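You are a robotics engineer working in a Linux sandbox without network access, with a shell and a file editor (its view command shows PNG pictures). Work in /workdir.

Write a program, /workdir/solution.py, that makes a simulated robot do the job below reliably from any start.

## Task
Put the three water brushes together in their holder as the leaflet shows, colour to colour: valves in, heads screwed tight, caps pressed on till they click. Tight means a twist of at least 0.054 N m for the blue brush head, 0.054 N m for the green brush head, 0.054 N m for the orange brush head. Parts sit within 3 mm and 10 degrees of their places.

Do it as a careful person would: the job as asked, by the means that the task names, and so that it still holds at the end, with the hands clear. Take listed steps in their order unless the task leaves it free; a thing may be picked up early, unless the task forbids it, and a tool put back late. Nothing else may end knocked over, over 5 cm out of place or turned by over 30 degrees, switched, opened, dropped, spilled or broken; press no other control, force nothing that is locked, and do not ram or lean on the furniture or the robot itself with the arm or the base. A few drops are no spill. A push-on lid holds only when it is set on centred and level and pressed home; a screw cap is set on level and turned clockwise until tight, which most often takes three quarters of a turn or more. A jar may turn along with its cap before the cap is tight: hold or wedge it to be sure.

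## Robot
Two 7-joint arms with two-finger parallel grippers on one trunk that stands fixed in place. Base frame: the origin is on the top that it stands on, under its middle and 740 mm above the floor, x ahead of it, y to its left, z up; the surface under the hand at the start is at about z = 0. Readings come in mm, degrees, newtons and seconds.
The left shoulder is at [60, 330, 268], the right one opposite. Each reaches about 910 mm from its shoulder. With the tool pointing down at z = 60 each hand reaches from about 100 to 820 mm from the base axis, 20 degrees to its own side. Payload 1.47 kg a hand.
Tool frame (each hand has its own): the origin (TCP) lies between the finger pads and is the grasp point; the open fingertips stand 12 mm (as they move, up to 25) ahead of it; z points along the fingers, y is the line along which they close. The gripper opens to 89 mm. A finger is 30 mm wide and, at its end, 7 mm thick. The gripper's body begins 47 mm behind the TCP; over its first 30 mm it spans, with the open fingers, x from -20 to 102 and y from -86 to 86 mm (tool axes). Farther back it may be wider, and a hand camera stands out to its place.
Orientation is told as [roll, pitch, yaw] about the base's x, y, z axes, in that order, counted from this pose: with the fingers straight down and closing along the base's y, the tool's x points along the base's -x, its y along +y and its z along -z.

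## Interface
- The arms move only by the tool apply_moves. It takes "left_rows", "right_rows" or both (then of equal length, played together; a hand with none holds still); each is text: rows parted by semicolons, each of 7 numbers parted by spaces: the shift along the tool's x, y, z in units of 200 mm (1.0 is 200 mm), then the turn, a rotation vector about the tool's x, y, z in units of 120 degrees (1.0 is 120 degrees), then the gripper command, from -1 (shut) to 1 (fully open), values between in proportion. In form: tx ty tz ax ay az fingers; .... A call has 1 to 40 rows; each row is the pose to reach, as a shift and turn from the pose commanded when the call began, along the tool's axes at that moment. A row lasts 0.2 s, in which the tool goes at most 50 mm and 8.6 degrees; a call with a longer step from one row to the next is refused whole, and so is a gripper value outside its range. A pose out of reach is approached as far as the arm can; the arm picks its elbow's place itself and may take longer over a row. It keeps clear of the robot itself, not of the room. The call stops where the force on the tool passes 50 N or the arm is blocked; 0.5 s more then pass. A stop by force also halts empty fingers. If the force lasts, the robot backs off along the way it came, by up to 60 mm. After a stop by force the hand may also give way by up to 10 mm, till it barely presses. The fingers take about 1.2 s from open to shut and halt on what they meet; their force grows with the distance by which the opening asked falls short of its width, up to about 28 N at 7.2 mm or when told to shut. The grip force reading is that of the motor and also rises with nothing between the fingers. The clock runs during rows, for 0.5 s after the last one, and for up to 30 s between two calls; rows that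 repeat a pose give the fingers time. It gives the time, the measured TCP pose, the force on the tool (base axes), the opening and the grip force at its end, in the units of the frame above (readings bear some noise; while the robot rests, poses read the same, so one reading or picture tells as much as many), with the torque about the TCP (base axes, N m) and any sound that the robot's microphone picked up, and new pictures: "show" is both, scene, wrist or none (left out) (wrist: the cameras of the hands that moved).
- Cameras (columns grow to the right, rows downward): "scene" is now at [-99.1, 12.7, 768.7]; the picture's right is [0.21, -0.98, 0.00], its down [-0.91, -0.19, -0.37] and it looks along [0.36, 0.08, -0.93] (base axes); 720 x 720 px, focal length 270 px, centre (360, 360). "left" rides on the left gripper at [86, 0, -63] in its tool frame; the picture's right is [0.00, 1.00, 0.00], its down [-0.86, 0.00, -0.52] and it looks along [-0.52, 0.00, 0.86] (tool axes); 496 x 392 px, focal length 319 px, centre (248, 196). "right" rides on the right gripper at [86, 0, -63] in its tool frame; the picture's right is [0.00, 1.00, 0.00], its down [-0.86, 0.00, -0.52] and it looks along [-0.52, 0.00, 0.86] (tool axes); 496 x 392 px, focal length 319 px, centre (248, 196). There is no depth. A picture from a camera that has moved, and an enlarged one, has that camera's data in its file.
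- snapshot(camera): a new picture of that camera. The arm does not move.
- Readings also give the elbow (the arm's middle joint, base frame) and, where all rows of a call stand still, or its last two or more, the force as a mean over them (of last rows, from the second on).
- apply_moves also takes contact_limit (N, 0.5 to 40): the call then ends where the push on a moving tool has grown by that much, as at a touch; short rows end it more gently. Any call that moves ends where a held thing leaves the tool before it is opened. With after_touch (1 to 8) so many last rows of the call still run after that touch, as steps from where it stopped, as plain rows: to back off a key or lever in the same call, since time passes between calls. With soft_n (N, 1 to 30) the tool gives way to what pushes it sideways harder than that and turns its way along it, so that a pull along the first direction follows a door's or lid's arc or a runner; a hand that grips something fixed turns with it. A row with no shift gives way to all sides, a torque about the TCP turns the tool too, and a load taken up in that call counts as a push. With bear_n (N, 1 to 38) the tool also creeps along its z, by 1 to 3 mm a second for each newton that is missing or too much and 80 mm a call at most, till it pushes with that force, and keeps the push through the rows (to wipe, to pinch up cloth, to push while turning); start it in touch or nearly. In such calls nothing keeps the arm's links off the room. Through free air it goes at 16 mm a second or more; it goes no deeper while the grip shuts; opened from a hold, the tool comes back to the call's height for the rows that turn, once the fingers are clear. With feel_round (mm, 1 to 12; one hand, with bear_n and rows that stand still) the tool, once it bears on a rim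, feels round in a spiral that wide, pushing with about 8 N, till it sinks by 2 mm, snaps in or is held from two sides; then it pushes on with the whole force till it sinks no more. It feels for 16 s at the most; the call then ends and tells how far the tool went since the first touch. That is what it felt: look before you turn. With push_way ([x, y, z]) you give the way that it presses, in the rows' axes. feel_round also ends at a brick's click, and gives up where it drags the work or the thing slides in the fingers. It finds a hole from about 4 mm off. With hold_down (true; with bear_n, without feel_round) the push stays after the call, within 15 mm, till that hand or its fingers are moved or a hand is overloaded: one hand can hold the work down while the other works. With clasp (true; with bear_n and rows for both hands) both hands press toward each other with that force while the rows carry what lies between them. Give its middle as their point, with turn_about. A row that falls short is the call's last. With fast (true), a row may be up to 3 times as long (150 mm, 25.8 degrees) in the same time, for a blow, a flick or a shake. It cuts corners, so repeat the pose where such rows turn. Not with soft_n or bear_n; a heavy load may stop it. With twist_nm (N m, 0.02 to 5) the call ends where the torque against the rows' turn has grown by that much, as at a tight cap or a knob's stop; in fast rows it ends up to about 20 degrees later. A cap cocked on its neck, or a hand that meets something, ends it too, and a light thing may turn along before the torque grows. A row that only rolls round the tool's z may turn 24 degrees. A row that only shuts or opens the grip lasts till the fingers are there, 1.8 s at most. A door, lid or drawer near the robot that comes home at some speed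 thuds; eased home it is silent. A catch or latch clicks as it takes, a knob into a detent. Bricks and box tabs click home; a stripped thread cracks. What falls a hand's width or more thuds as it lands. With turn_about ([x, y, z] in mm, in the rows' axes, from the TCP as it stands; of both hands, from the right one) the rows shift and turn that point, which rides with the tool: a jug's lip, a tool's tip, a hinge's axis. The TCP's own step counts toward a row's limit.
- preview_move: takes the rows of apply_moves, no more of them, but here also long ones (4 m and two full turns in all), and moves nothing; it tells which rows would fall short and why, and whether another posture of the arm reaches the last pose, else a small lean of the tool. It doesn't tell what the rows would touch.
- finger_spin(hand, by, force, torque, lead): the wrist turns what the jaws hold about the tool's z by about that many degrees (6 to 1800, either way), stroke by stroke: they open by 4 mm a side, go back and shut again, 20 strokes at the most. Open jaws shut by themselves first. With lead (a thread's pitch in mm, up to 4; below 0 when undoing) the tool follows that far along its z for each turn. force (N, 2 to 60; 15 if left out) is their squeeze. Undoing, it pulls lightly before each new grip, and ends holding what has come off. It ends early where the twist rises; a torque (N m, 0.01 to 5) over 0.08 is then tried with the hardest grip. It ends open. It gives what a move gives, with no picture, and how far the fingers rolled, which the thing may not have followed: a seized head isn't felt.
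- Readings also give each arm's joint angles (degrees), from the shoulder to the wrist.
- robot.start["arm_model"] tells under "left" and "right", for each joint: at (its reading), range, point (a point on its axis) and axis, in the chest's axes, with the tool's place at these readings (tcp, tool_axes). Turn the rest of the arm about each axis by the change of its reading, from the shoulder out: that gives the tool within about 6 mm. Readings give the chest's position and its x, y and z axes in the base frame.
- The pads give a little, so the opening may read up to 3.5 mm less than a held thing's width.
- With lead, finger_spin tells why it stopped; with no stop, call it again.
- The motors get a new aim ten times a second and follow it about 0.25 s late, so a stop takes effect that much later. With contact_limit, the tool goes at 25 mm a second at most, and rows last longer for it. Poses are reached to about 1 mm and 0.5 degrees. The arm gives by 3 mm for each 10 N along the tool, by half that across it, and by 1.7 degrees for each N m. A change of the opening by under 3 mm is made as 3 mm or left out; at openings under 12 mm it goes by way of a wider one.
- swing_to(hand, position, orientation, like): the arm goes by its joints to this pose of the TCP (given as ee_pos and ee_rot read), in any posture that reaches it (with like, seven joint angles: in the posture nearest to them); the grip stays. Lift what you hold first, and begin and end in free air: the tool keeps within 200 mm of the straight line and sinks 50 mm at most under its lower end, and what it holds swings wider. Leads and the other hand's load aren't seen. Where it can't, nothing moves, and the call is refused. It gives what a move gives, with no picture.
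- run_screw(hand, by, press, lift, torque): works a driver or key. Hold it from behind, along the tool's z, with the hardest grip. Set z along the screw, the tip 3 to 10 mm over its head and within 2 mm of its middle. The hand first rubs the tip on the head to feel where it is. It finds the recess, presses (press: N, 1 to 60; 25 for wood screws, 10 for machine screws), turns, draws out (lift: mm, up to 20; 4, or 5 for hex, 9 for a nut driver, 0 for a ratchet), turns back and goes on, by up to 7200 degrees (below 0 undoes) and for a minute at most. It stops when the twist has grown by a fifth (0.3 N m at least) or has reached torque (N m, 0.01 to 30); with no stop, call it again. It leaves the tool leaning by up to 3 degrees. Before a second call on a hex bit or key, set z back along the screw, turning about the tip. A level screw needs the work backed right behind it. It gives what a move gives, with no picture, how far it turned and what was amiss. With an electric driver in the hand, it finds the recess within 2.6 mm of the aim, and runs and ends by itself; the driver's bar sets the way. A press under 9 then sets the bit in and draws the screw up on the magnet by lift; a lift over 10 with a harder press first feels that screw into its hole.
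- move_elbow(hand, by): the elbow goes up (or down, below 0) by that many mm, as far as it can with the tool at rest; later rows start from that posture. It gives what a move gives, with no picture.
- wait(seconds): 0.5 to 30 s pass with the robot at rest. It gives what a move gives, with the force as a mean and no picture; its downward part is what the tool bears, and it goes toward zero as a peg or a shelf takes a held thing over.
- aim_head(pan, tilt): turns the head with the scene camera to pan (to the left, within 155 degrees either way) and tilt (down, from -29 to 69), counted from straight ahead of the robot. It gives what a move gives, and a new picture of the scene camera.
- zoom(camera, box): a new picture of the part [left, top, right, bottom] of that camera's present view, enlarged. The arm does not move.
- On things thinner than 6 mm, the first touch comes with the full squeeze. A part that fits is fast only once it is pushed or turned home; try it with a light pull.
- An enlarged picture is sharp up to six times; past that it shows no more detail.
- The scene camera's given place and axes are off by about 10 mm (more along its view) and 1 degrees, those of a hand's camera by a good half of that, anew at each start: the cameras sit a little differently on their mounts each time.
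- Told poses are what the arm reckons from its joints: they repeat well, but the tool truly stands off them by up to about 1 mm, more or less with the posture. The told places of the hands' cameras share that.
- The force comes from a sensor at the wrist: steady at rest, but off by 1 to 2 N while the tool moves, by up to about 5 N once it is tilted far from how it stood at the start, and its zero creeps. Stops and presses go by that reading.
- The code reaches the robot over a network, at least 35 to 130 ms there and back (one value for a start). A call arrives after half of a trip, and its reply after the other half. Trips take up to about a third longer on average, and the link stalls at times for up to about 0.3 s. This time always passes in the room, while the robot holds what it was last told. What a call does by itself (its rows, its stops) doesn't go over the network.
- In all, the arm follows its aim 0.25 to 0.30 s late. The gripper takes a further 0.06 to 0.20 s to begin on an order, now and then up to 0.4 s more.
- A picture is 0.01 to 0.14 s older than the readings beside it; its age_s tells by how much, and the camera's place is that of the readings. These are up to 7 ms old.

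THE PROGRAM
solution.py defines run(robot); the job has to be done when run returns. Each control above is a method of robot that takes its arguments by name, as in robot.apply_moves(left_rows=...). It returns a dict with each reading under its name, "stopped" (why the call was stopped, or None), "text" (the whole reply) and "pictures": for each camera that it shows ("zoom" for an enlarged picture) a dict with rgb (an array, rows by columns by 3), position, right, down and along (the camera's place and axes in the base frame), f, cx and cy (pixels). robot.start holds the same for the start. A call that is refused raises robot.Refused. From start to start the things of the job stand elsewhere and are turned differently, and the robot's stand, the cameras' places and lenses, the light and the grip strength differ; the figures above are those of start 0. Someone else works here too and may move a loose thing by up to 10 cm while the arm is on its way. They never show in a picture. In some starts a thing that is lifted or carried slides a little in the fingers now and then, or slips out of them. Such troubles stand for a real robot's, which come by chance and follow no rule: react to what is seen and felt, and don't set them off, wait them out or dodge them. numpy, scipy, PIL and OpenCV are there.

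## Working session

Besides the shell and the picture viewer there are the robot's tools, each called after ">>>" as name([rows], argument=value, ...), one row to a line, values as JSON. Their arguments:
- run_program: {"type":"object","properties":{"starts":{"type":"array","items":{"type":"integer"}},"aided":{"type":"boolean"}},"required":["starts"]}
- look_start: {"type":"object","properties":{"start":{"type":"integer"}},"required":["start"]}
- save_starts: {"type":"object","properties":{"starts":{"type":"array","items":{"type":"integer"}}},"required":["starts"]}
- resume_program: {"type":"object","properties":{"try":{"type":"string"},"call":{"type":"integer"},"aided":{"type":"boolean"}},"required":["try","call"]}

Start 0 reads:
t: 0.0
left_ee_pos: [444.5, 295.9, 353.9]
left_ee_rot: [0.2, 0.0, -0.1]
left_contact_force: [0.0, 0.0, 0.0]
left_torque: [0.0, 0.0, 0.0]
left_grip_width: 88.8
left_grasp_force: 0.2
left_joint angles: [-97.9, -65.9, 51.5, 108.8, 51.4, 113.8, 136.2]
left_elbow: [134.9, 84.0, 417.0]
right_ee_pos: [390.4, -31.3, 335.0]
right_ee_rot: [0.0, 0.0, 0.0]
right_contact_force: [0.0, 0.0, 0.0]
right_torque: [0.0, 0.0, 0.0]
right_grip_width: 88.8
right_grasp_force: 0.0
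right_joint angles: [38.2, -6.6, 3.7, 106.6, 0.5, 80.0, -138.3]
right_elbow: [72.0, -316.0, 565.1]
chest position: [-0.0, -0.0, 268.0]
chest axes: [[1.0, 0.0004, 0.0], [-0.0004, 1.0, 0.0], [0.0, 0.0, 1.0]]
head pan, tilt: [11.8, 68.2]
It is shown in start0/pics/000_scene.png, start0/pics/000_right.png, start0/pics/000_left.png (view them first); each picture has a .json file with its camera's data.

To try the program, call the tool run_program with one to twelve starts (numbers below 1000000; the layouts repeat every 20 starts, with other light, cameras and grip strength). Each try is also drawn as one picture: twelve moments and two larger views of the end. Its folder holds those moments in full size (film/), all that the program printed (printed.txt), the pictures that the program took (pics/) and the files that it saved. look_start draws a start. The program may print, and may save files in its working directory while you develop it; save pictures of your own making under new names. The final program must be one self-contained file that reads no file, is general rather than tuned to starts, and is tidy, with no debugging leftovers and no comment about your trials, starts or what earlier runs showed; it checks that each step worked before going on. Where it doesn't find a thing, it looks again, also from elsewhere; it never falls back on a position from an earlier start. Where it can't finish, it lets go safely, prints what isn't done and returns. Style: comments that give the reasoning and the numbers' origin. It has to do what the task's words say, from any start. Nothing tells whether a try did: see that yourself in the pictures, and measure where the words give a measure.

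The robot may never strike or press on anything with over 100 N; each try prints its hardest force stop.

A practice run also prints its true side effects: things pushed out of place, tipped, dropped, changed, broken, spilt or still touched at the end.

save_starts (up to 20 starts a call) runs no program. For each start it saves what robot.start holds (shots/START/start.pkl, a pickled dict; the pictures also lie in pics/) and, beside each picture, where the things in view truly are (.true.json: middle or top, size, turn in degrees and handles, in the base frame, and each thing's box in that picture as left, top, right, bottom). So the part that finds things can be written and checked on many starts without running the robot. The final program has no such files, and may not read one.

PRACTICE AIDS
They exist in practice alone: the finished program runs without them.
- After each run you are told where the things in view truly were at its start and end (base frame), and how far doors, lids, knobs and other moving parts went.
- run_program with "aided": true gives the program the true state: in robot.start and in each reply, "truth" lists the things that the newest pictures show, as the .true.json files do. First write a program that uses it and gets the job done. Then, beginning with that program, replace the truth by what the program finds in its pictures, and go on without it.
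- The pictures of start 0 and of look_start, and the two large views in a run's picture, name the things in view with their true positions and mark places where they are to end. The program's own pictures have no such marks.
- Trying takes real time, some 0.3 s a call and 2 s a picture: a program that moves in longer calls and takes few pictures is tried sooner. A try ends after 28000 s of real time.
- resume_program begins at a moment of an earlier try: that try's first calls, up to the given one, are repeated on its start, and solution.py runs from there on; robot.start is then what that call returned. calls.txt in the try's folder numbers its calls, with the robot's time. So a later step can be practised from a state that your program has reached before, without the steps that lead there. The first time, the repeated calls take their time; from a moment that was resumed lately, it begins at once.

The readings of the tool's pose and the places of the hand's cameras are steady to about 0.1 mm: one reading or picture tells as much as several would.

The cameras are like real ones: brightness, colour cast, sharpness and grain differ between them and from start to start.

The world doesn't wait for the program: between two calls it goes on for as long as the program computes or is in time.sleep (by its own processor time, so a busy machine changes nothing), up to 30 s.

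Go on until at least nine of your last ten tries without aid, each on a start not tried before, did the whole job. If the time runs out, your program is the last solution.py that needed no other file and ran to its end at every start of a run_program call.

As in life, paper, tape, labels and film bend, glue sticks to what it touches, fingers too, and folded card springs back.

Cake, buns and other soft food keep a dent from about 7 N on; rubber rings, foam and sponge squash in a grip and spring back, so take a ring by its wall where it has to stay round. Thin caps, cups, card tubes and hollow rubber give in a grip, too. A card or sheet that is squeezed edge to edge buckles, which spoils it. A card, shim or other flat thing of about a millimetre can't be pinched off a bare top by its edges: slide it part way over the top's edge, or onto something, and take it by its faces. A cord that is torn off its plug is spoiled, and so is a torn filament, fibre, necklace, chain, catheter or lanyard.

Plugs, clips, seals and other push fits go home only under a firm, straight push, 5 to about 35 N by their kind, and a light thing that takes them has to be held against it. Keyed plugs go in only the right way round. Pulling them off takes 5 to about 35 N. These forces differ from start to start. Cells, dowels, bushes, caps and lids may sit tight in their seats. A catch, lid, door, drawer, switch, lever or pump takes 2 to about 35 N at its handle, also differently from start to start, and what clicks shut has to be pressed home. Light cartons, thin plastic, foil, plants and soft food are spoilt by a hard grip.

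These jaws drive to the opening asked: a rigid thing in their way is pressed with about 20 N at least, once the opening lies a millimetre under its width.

```bash
cd /workdir; ls -laR . | head -50; cat start0/pics/*.json; nproc; python3 --version
```

```text
.:
total 16
drwxr-xr-x  4 agent agent 4096 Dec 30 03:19 .
drwxr-xr-x 22 root  root  4096 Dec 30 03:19 ..
drwxr-xr-x  2 agent agent 4096 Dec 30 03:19 pics
drwxr-xr-x  3 agent agent 4096 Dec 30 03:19 start0

./pics:
total 8
drwxr-xr-x 2 agent agent 4096 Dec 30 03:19 .
drwxr-xr-x 4 agent agent 4096 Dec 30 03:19 ..

./start0:
total 12
drwxr-xr-x 3 agent agent 4096 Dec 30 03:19 .
drwxr-xr-x 4 agent agent 4096 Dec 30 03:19 ..
drwxr-xr-x 2 agent agent 4096 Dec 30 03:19 pics

./start0/pics:
total 1244
drwxr-xr-x 2 agent agent   4096 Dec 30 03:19 .
drwxr-xr-x 3 agent agent   4096 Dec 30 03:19 ..
-rw-r--r-- 1 agent agent    192 Jan  1  1970 000_left.json
-rw-r--r-- 1 agent agent 262924 Jan  1  1970 000_left.png
-rw-r--r-- 1 agent agent    188 Jan  1  1970 000_right.json
-rw-r--r-- 1 agent agent 258516 Jan  1  1970 000_right.png
-rw-r--r-- 1 agent agent    193 Jan  1  1970 000_scene.json
-rw-r--r-- 1 agent agent 722222 Jan  1  1970 000_scene.png
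{"position": [358.5, 295.0, 415.1], "right": [-0.0002, 1.0, 0.0033], "down": [0.8559, -0.0015, 0.5171], "along": [0.5171, 0.003, -0.8559], "f": 318.9, "cx": 248.0, "cy": 196.0, "age_s": 0.104}{"position": [304.0, -30.7, 399.2], "right": [-0.0009, 1.0, 0.0014], "down": [0.856, -0.0, 0.5171], "along": [0.5171, 0.0017, -0.856], "f": 318.9, "cx": 248.0, "cy": 196.0, "age_s": 0.127}{"position": [-99.1, 12.7, 768.7], "right": [0.2051, -0.9787, 0.0], "down": [-0.9086, -0.1904, -0.3719], "along": [0.364, 0.0763, -0.9283], "f": 270.1, "cx": 360.0, "cy": 360.0, "age_s": 0.111}2
Python 3.13.15
```

View /workdir/start0/pics/000_scene.png

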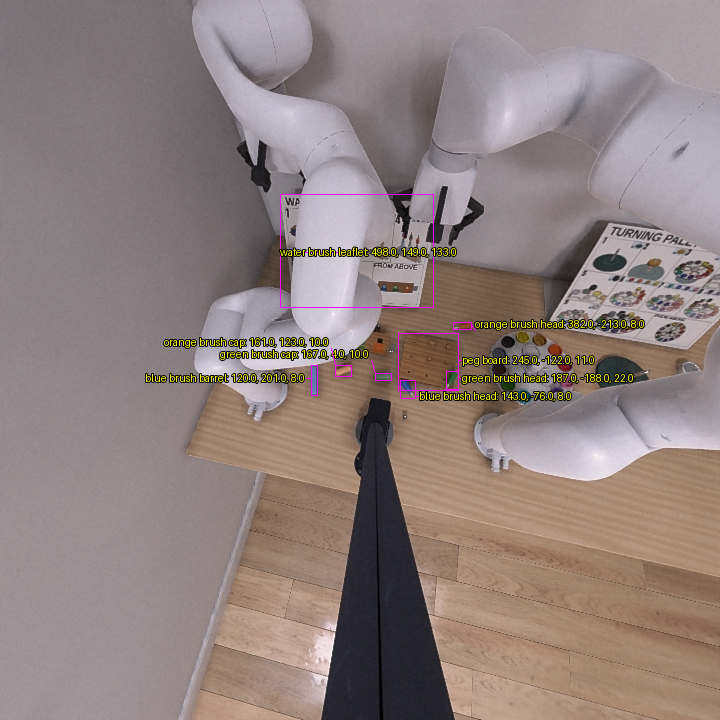

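View /workdir/start0/pics/000_right.png

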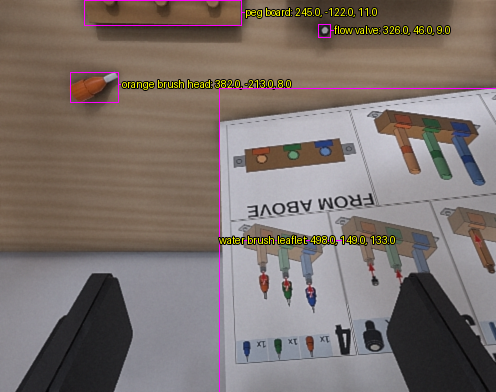

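View /workdir/start0/pics/000_left.png

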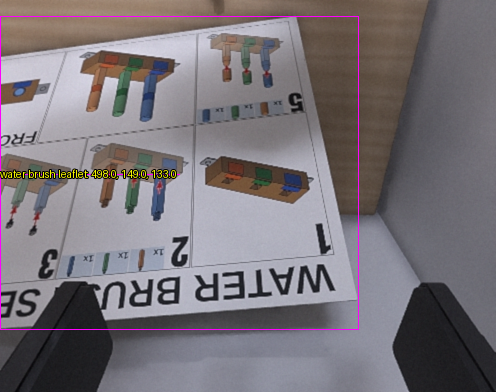

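>>> save_starts(starts=[0,1,2,3,4,5,6,7,8,9,10,11,12,13,14,15,16,17,18,19])

```text
shots/0: start.pkl, pics/000_scene.true.json, pics/000_right.true.json, pics/000_left.true.json
shots/1: start.pkl, pics/000_scene.true.json, pics/000_right.true.json, pics/000_left.true.json
shots/2: start.pkl, pics/000_scene.true.json, pics/000_right.true.json, pics/000_left.true.json
shots/3: start.pkl, pics/000_scene.true.json, pics/000_right.true.json, pics/000_left.true.json
shots/4: start.pkl, pics/000_scene.true.json, pics/000_right.true.json, pics/000_left.true.json
shots/5: start.pkl, pics/000_scene.true.json, pics/000_right.true.json, pics/000_left.true.json
shots/6: start.pkl, pics/000_scene.true.json, pics/000_right.true.json, pics/000_left.true.json
shots/7: start.pkl, pics/000_scene.true.json, pics/000_right.true.json, pics/000_left.true.json
shots/8: start.pkl, pics/000_scene.true.json, pics/000_right.true.json, pics/000_left.true.json
shots/9: start.pkl, pics/000_scene.true.json, pics/000_right.true.json, pics/000_left.true.json
shots/10: start.pkl, pics/000_scene.true.json, pics/000_right.true.json, pics/000_left.true.json
shots/11: start.pkl, pics/000_scene.true.json, pics/000_right.true.json, pics/000_left.true.json
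shots/12: start.pkl, pics/000_scene.true.json, pics/000_right.true.json, pics/000_left.true.json
shots/13: start.pkl, pics/000_scene.true.json, pics/000_right.true.json, pics/000_left.true.json
shots/14: start.pkl, pics/000_scene.true.json, pics/000_right.true.json, pics/000_left.true.json
shots/15: start.pkl, pics/000_scene.true.json, pics/000_right.true.json, pics/000_left.true.json
shots/16: start.pkl, pics/000_scene.true.json, pics/000_right.true.json, pics/000_left.true.json
shots/17: start.pkl, pics/000_scene.true.json, pics/000_right.true.json, pics/000_left.true.json
shots/18: start.pkl, pics/000_scene.true.json, pics/000_right.true.json, pics/000_left.true.json
shots/19: start.pkl, pics/000_scene.true.json, pics/000_right.true.json, pics/000_left.true.json
```

>>> look_start(start=1)

```text
t: 0.0
left_ee_pos: [425.8, 315.8, 342.1]
left_ee_rot: [-0.1, 0.0, 0.0]
left_contact_force: [0.0, 0.0, 0.0]
left_torque: [0.0, 0.0, 0.0]
left_grip_width: 88.7
left_grasp_force: 0.1
left_joint angles: [-55.1, -32.7, 42.4, 118.7, 21.5, 86.9, 161.2]
left_elbow: [16.9, 207.0, 536.0]
right_ee_pos: [448.7, -113.3, 266.2]
right_ee_rot: [0.0, 0.0, 0.0]
right_contact_force: [0.0, 0.0, 0.0]
right_torque: [0.0, 0.0, 0.0]
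right_grip_width: 88.7
right_grasp_force: 0.0
right_joint angles: [31.5, -6.0, -2.3, 117.2, -0.2, 68.8, -150.7]
right_elbow: [80.1, -319.8, 565.0]
chest position: [-0.1, -0.1, 268.1]
chest axes: [[1.0, 0.0004, 0.0], [-0.0004, 1.0, 0.0], [0.0, 0.0, 1.0]]
pictures: runs/002_start1/pics/000_scene.png, runs/002_start1/pics/000_right.png, runs/002_start1/pics/000_left.png
```

```bash
cd /workdir; for f in shots/0/pics/*.true.json; do echo $f; cat $f; echo; done; python3 -c "
import pickle
d=pickle.load(open('shots/0/start.pkl','rb'))
for k,v in d.items():
    if k!='pictures': print(k, v)
print({k:list(v.keys()) for k,v in d['pictures'].items()})
"
```

```text
shots/0/pics/000_left.true.json
{"time_s": 0.0, "things": [{"name": "blue brush barrel", "centre": [120.0, 201.0, 8.0], "size": [15.0, 15.0, 97.0], "yaw": -74.0, "tilt": 90, "foot_top_z": [0.0, 15.0]}, {"name": "flow valve", "centre": [326.0, 46.0, 9.0], "size": [12.0, 12.0, 18.0], "yaw": -53.0, "tilt": 0, "foot_top_z": [0.0, 18.0]}, {"name": "blue brush head", "centre": [143.0, -76.0, 8.0], "size": [20.0, 19.0, 55.0], "yaw": -44.0, "tilt": 98, "foot_top_z": [-5.0, 22.0]}, {"name": "green brush head", "centre": [187.0, -188.0, 22.0], "size": [20.0, 19.0, 55.0], "yaw": -111.0, "tilt": 98, "foot_top_z": [9.0, 36.0]}, {"name": "green brush cap", "centre": [167.0, 4.0, 10.0], "size": [21.0, 20.0, 45.0], "yaw": -167.0, "tilt": 90, "foot_top_z": [0.0, 20.0]}, {"name": "orange brush head", "centre": [382.0, -213.0, 8.0], "size": [20.0, 19.0, 55.0], "yaw": -158.0, "tilt": 98, "foot_top_z": [-5.0, 22.0]}, {"name": "orange brush cap", "centre": [161.0, 123.0, 10.0], "size": [21.0, 20.0, 45.0], "yaw": -146.0, "tilt": 90, "foot_top_z": [0.0, 20.0]}, {"name": "water brush leaflet", "centre": [498.0, 149.0, 133.0], "size": [420.0,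 193.0, 265.0], "yaw": -83.0, "tilt": 0, "foot_top_z": [0.0, 265.0], "box": [0, 16, 358, 329]}, {"name": "peg board", "centre": [245.0, -122.0, 11.0], "size": [160.0, 150.0, 22.0], "yaw": -91.0, "tilt": 0, "foot_top_z": [0.0, 22.0]}]}
shots/0/pics/000_right.true.json
{"time_s": 0.0, "things": [{"name": "blue brush barrel", "centre": [120.0, 201.0, 8.0], "size": [15.0, 15.0, 97.0], "yaw": -74.0, "tilt": 90, "foot_top_z": [0.0, 15.0]}, {"name": "flow valve", "centre": [326.0, 46.0, 9.0], "size": [12.0, 12.0, 18.0], "yaw": -53.0, "tilt": 0, "foot_top_z": [0.0, 18.0], "box": [318, 24, 330, 37]}, {"name": "blue brush head", "centre": [143.0, -76.0, 8.0], "size": [20.0, 19.0, 55.0], "yaw": -44.0, "tilt": 98, "foot_top_z": [-5.0, 22.0]}, {"name": "green brush head", "centre": [187.0, -188.0, 22.0], "size": [20.0, 19.0, 55.0], "yaw": -111.0, "tilt": 98, "foot_top_z": [9.0, 36.0]}, {"name": "green brush cap", "centre": [167.0, 4.0, 10.0], "size": [21.0, 20.0, 45.0], "yaw": -167.0, "tilt": 90, "foot_top_z": [0.0, 20.0]}, {"name": "orange brush head", "centre": [382.0, -213.0, 8.0], "size": [20.0, 19.0, 55.0], "yaw": -158.0, "tilt": 98, "foot_top_z": [-5.0, 22.0], "box": [70, 72, 118, 102]}, {"name": "orange brush cap", "centre": [161.0, 123.0, 10.0], "size": [21.0, 20.0, 45.0], "yaw": -146.0, "tilt": 90, "foot_top_z": [0.0, 20.0]}, {"name": "water brush leaflet", "centre": [498.0, 149.0, 133.0], "size": [420.0, 193.0, 265.0], "yaw": -83.0, "tilt": 0, "foot_top_z": [0.0, 265.0], "box": [219, 88, 496, 392]}, {"name": "peg board", "centre": [245.0, -122.0, 11.0], "size": [160.0, 150.0, 22.0], "yaw": -91.0, "tilt": 0, "foot_top_z": [0.0, 22.0], "box": [84, 0, 241, 25]}]}
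shots/0/pics/000_scene.true.json
{"time_s": 0.0, "things": [{"name": "blue brush barrel", "centre": [120.0, 201.0, 8.0], "size": [15.0, 15.0, 97.0], "yaw": -74.0, "tilt": 90, "foot_top_z": [0.0, 15.0], "box": [311, 365, 317, 395]}, {"name": "flow valve", "centre": [326.0, 46.0, 9.0], "size": [12.0, 12.0, 18.0], "yaw": -53.0, "tilt": 0, "foot_top_z": [0.0, 18.0]}, {"name": "blue brush head", "centre": [143.0, -76.0, 8.0], "size": [20.0, 19.0, 55.0], "yaw": -44.0, "tilt": 98, "foot_top_z": [-5.0, 22.0], "box": [400, 380, 415, 398]}, {"name": "green brush head", "centre": [187.0, -188.0, 22.0], "size": [20.0, 19.0, 55.0], "yaw": -111.0, "tilt": 98, "foot_top_z": [9.0, 36.0], "box": [446, 371, 458, 389]}, {"name": "green brush cap", "centre": [167.0, 4.0, 10.0], "size": [21.0, 20.0, 45.0], "yaw": -167.0, "tilt": 90, "foot_top_z": [0.0, 20.0], "box": [375, 373, 391, 380]}, {"name": "orange brush head", "centre": [382.0, -213.0, 8.0], "size": [20.0, 19.0, 55.0], "yaw": -158.0, "tilt": 98, "foot_top_z": [-5.0, 22.0], "box": [453, 322, 471, 329]}, {"name": "orange brush cap", "centre": [161.0, 123.0, 10.0], "size": [21.0, 20.0, 45.0], "yaw": -146.0, "tilt": 90, "foot_top_z": [0.0, 20.0], "box": [335, 365, 351, 376]}, {"name": "water brush leaflet", "centre": [498.0, 149.0, 133.0], "size": [420.0, 193.0, 265.0], "yaw": -83.0, "tilt": 0, "foot_top_z": [0.0, 265.0], "box": [280, 194, 433, 307]}, {"name": "peg board", "centre": [245.0, -122.0, 11.0], "size": [160.0, 150.0, 22.0], "yaw": -91.0, "tilt": 0, "foot_top_z": [0.0, 22.0], "box": [398, 333, 458, 390]}]}
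stopped None
text t: 0.0
left_ee_pos: [444.5, 295.9, 353.9]
left_ee_rot: [0.2, 0.0, -0.1]
left_contact_force: [0.0, 0.0, 0.0]
left_torque: [0.0, 0.0, 0.0]
left_grip_width: 88.8
left_grasp_force: 0.2
left_joint angles: [-97.9, -65.9, 51.5, 108.8, 51.4, 113.8, 136.2]
left_elbow: [134.9, 84.0, 417.0]
right_ee_pos: [390.4, -31.3, 335.0]
right_ee_rot: [0.0, 0.0, 0.0]
right_contact_force: [0.0, 0.0, 0.0]
right_torque: [0.0, 0.0, 0.0]
right_grip_width: 88.8
right_grasp_force: 0.0
right_joint angles: [38.2, -6.6, 3.7, 106.6, 0.5, 80.0, -138.3]
right_elbow: [72.0, -316.0, 565.1]
chest position: [-0.0, -0.0, 268.0]
chest axes: [[1.0, 0.0004, 0.0], [-0.0004, 1.0, 0.0], [0.0, 0.0, 1.0]]
head pan, tilt: [11.8, 68.2]
t 0.0
left_ee_pos [444.5, 295.9, 353.9]
left_ee_rot [0.2, 0.0, -0.1]
left_contact_force [0.0, 0.0, 0.0]
left_torque [0.0, 0.0, 0.0]
left_grip_width 88.8
left_grasp_force 0.2
left_joint angles [-97.9, -65.9, 51.5, 108.8, 51.4, 113.8, 136.2]
left_elbow [134.9, 84.0, 417.0]
right_ee_pos [390.4, -31.3, 335.0]
right_ee_rot [0.0, 0.0, 0.0]
right_contact_force [0.0, 0.0, 0.0]
right_torque [0.0, 0.0, 0.0]
right_grip_width 88.8
right_grasp_force 0.0
right_joint angles [38.2, -6.6, 3.7, 106.6, 0.5, 80.0, -138.3]
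right_elbow [72.0, -316.0, 565.1]
chest position [-0.0, -0.0, 268.0]
chest axes [[1.0, 0.0004, 0.0], [-0.0004, 1.0, 0.0], [0.0, 0.0, 1.0]]
head pan, tilt [11.8, 68.2]
arm_model {'left': {'at': [-97.85, -65.91, 51.54, 108.79, 51.36, 113.83, 136.22], 'range': [[-175.0, 175.0], [-116.0, 118.0], [-175.0, 175.0], [-3.0, 181.0], [-175.0, 175.0], [-95.0, 178.0], [-175.0, 175.0]], 'point': [[60.0, 330.0, 0.0], [60.0, 330.0, 0.0], [96.6, 65.0, 119.6], [135.5, 83.8, 149.4], [389.6, 242.4, 332.7], [389.6, 242.4, 332.7], [444.6, 295.2, 235.8]], 'axis': [[0.0, 0.0, -1.0], [-0.9906, -0.1366, 0.0], [-0.1247, 0.9043, -0.4082], [-0.6598, 0.2316, 0.7148], [-0.6613, -0.6307, -0.4061], [-0.6907, 0.7232, 0.0016], [-0.0005, -0.0027, 1.0]], 'slides': [False, False, False, False, False, False, False], 'tcp': [444.7, 295.6, 86.0], 'tool_axes': [[-1.0, 0.0017, -0.0005], [0.0017, 1.0, 0.0027], [0.0005, 0.0027, -1.0]]}, 'right': {'at': [38.16, -6.63, 3.66, 106.63, 0.46, 79.96, -138.25], 'range': [[-175.0, 175.0], [-116.0, 118.0], [-175.0, 175.0], [-3.0, 181.0], [-175.0, 175.0], [-95.0, 178.0], [-175.0, 175.0]], 'point': [[60.0, -330.0, 0.0], [60.0, -330.0, 0.0], [33.4, -350.9, 291.1], [72.2, -316.1, 297.1], [333.7, -82.3, 313.9], [333.7, -82.3, 313.9], [390.4, -31.6, 217.0]], 'axis': [[0.0, 0.0, 1.0], [-0.6178, 0.7863, 0.0], [-0.0908, -0.0714, 0.9933], [-0.6664, 0.7456, -0.0074], [0.7351, 0.6553, -0.1738], [-0.6654, 0.7465, 0.0006], [0.0001, 0.0008, -1.0]], 'slides': [False, False, False, False, False, False, False], 'tcp': [390.4, -31.5, 67.2], 'tool_axes': [[-1.0, 0.0006, 0.0], [0.0006, 1.0, 0.0008], [0.0001, 0.0008, -1.0]]}}
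{'scene': ['position', 'right', 'down', 'along', 'f', 'cx', 'cy', 'age_s', 'rgb'], 'right': ['position', 'right', 'down', 'along', 'f', 'cx', 'cy', 'age_s', 'rgb'], 'left': ['position', 'right', 'down', 'along', 'f', 'cx', 'cy', 'age_s', 'rgb']}
```

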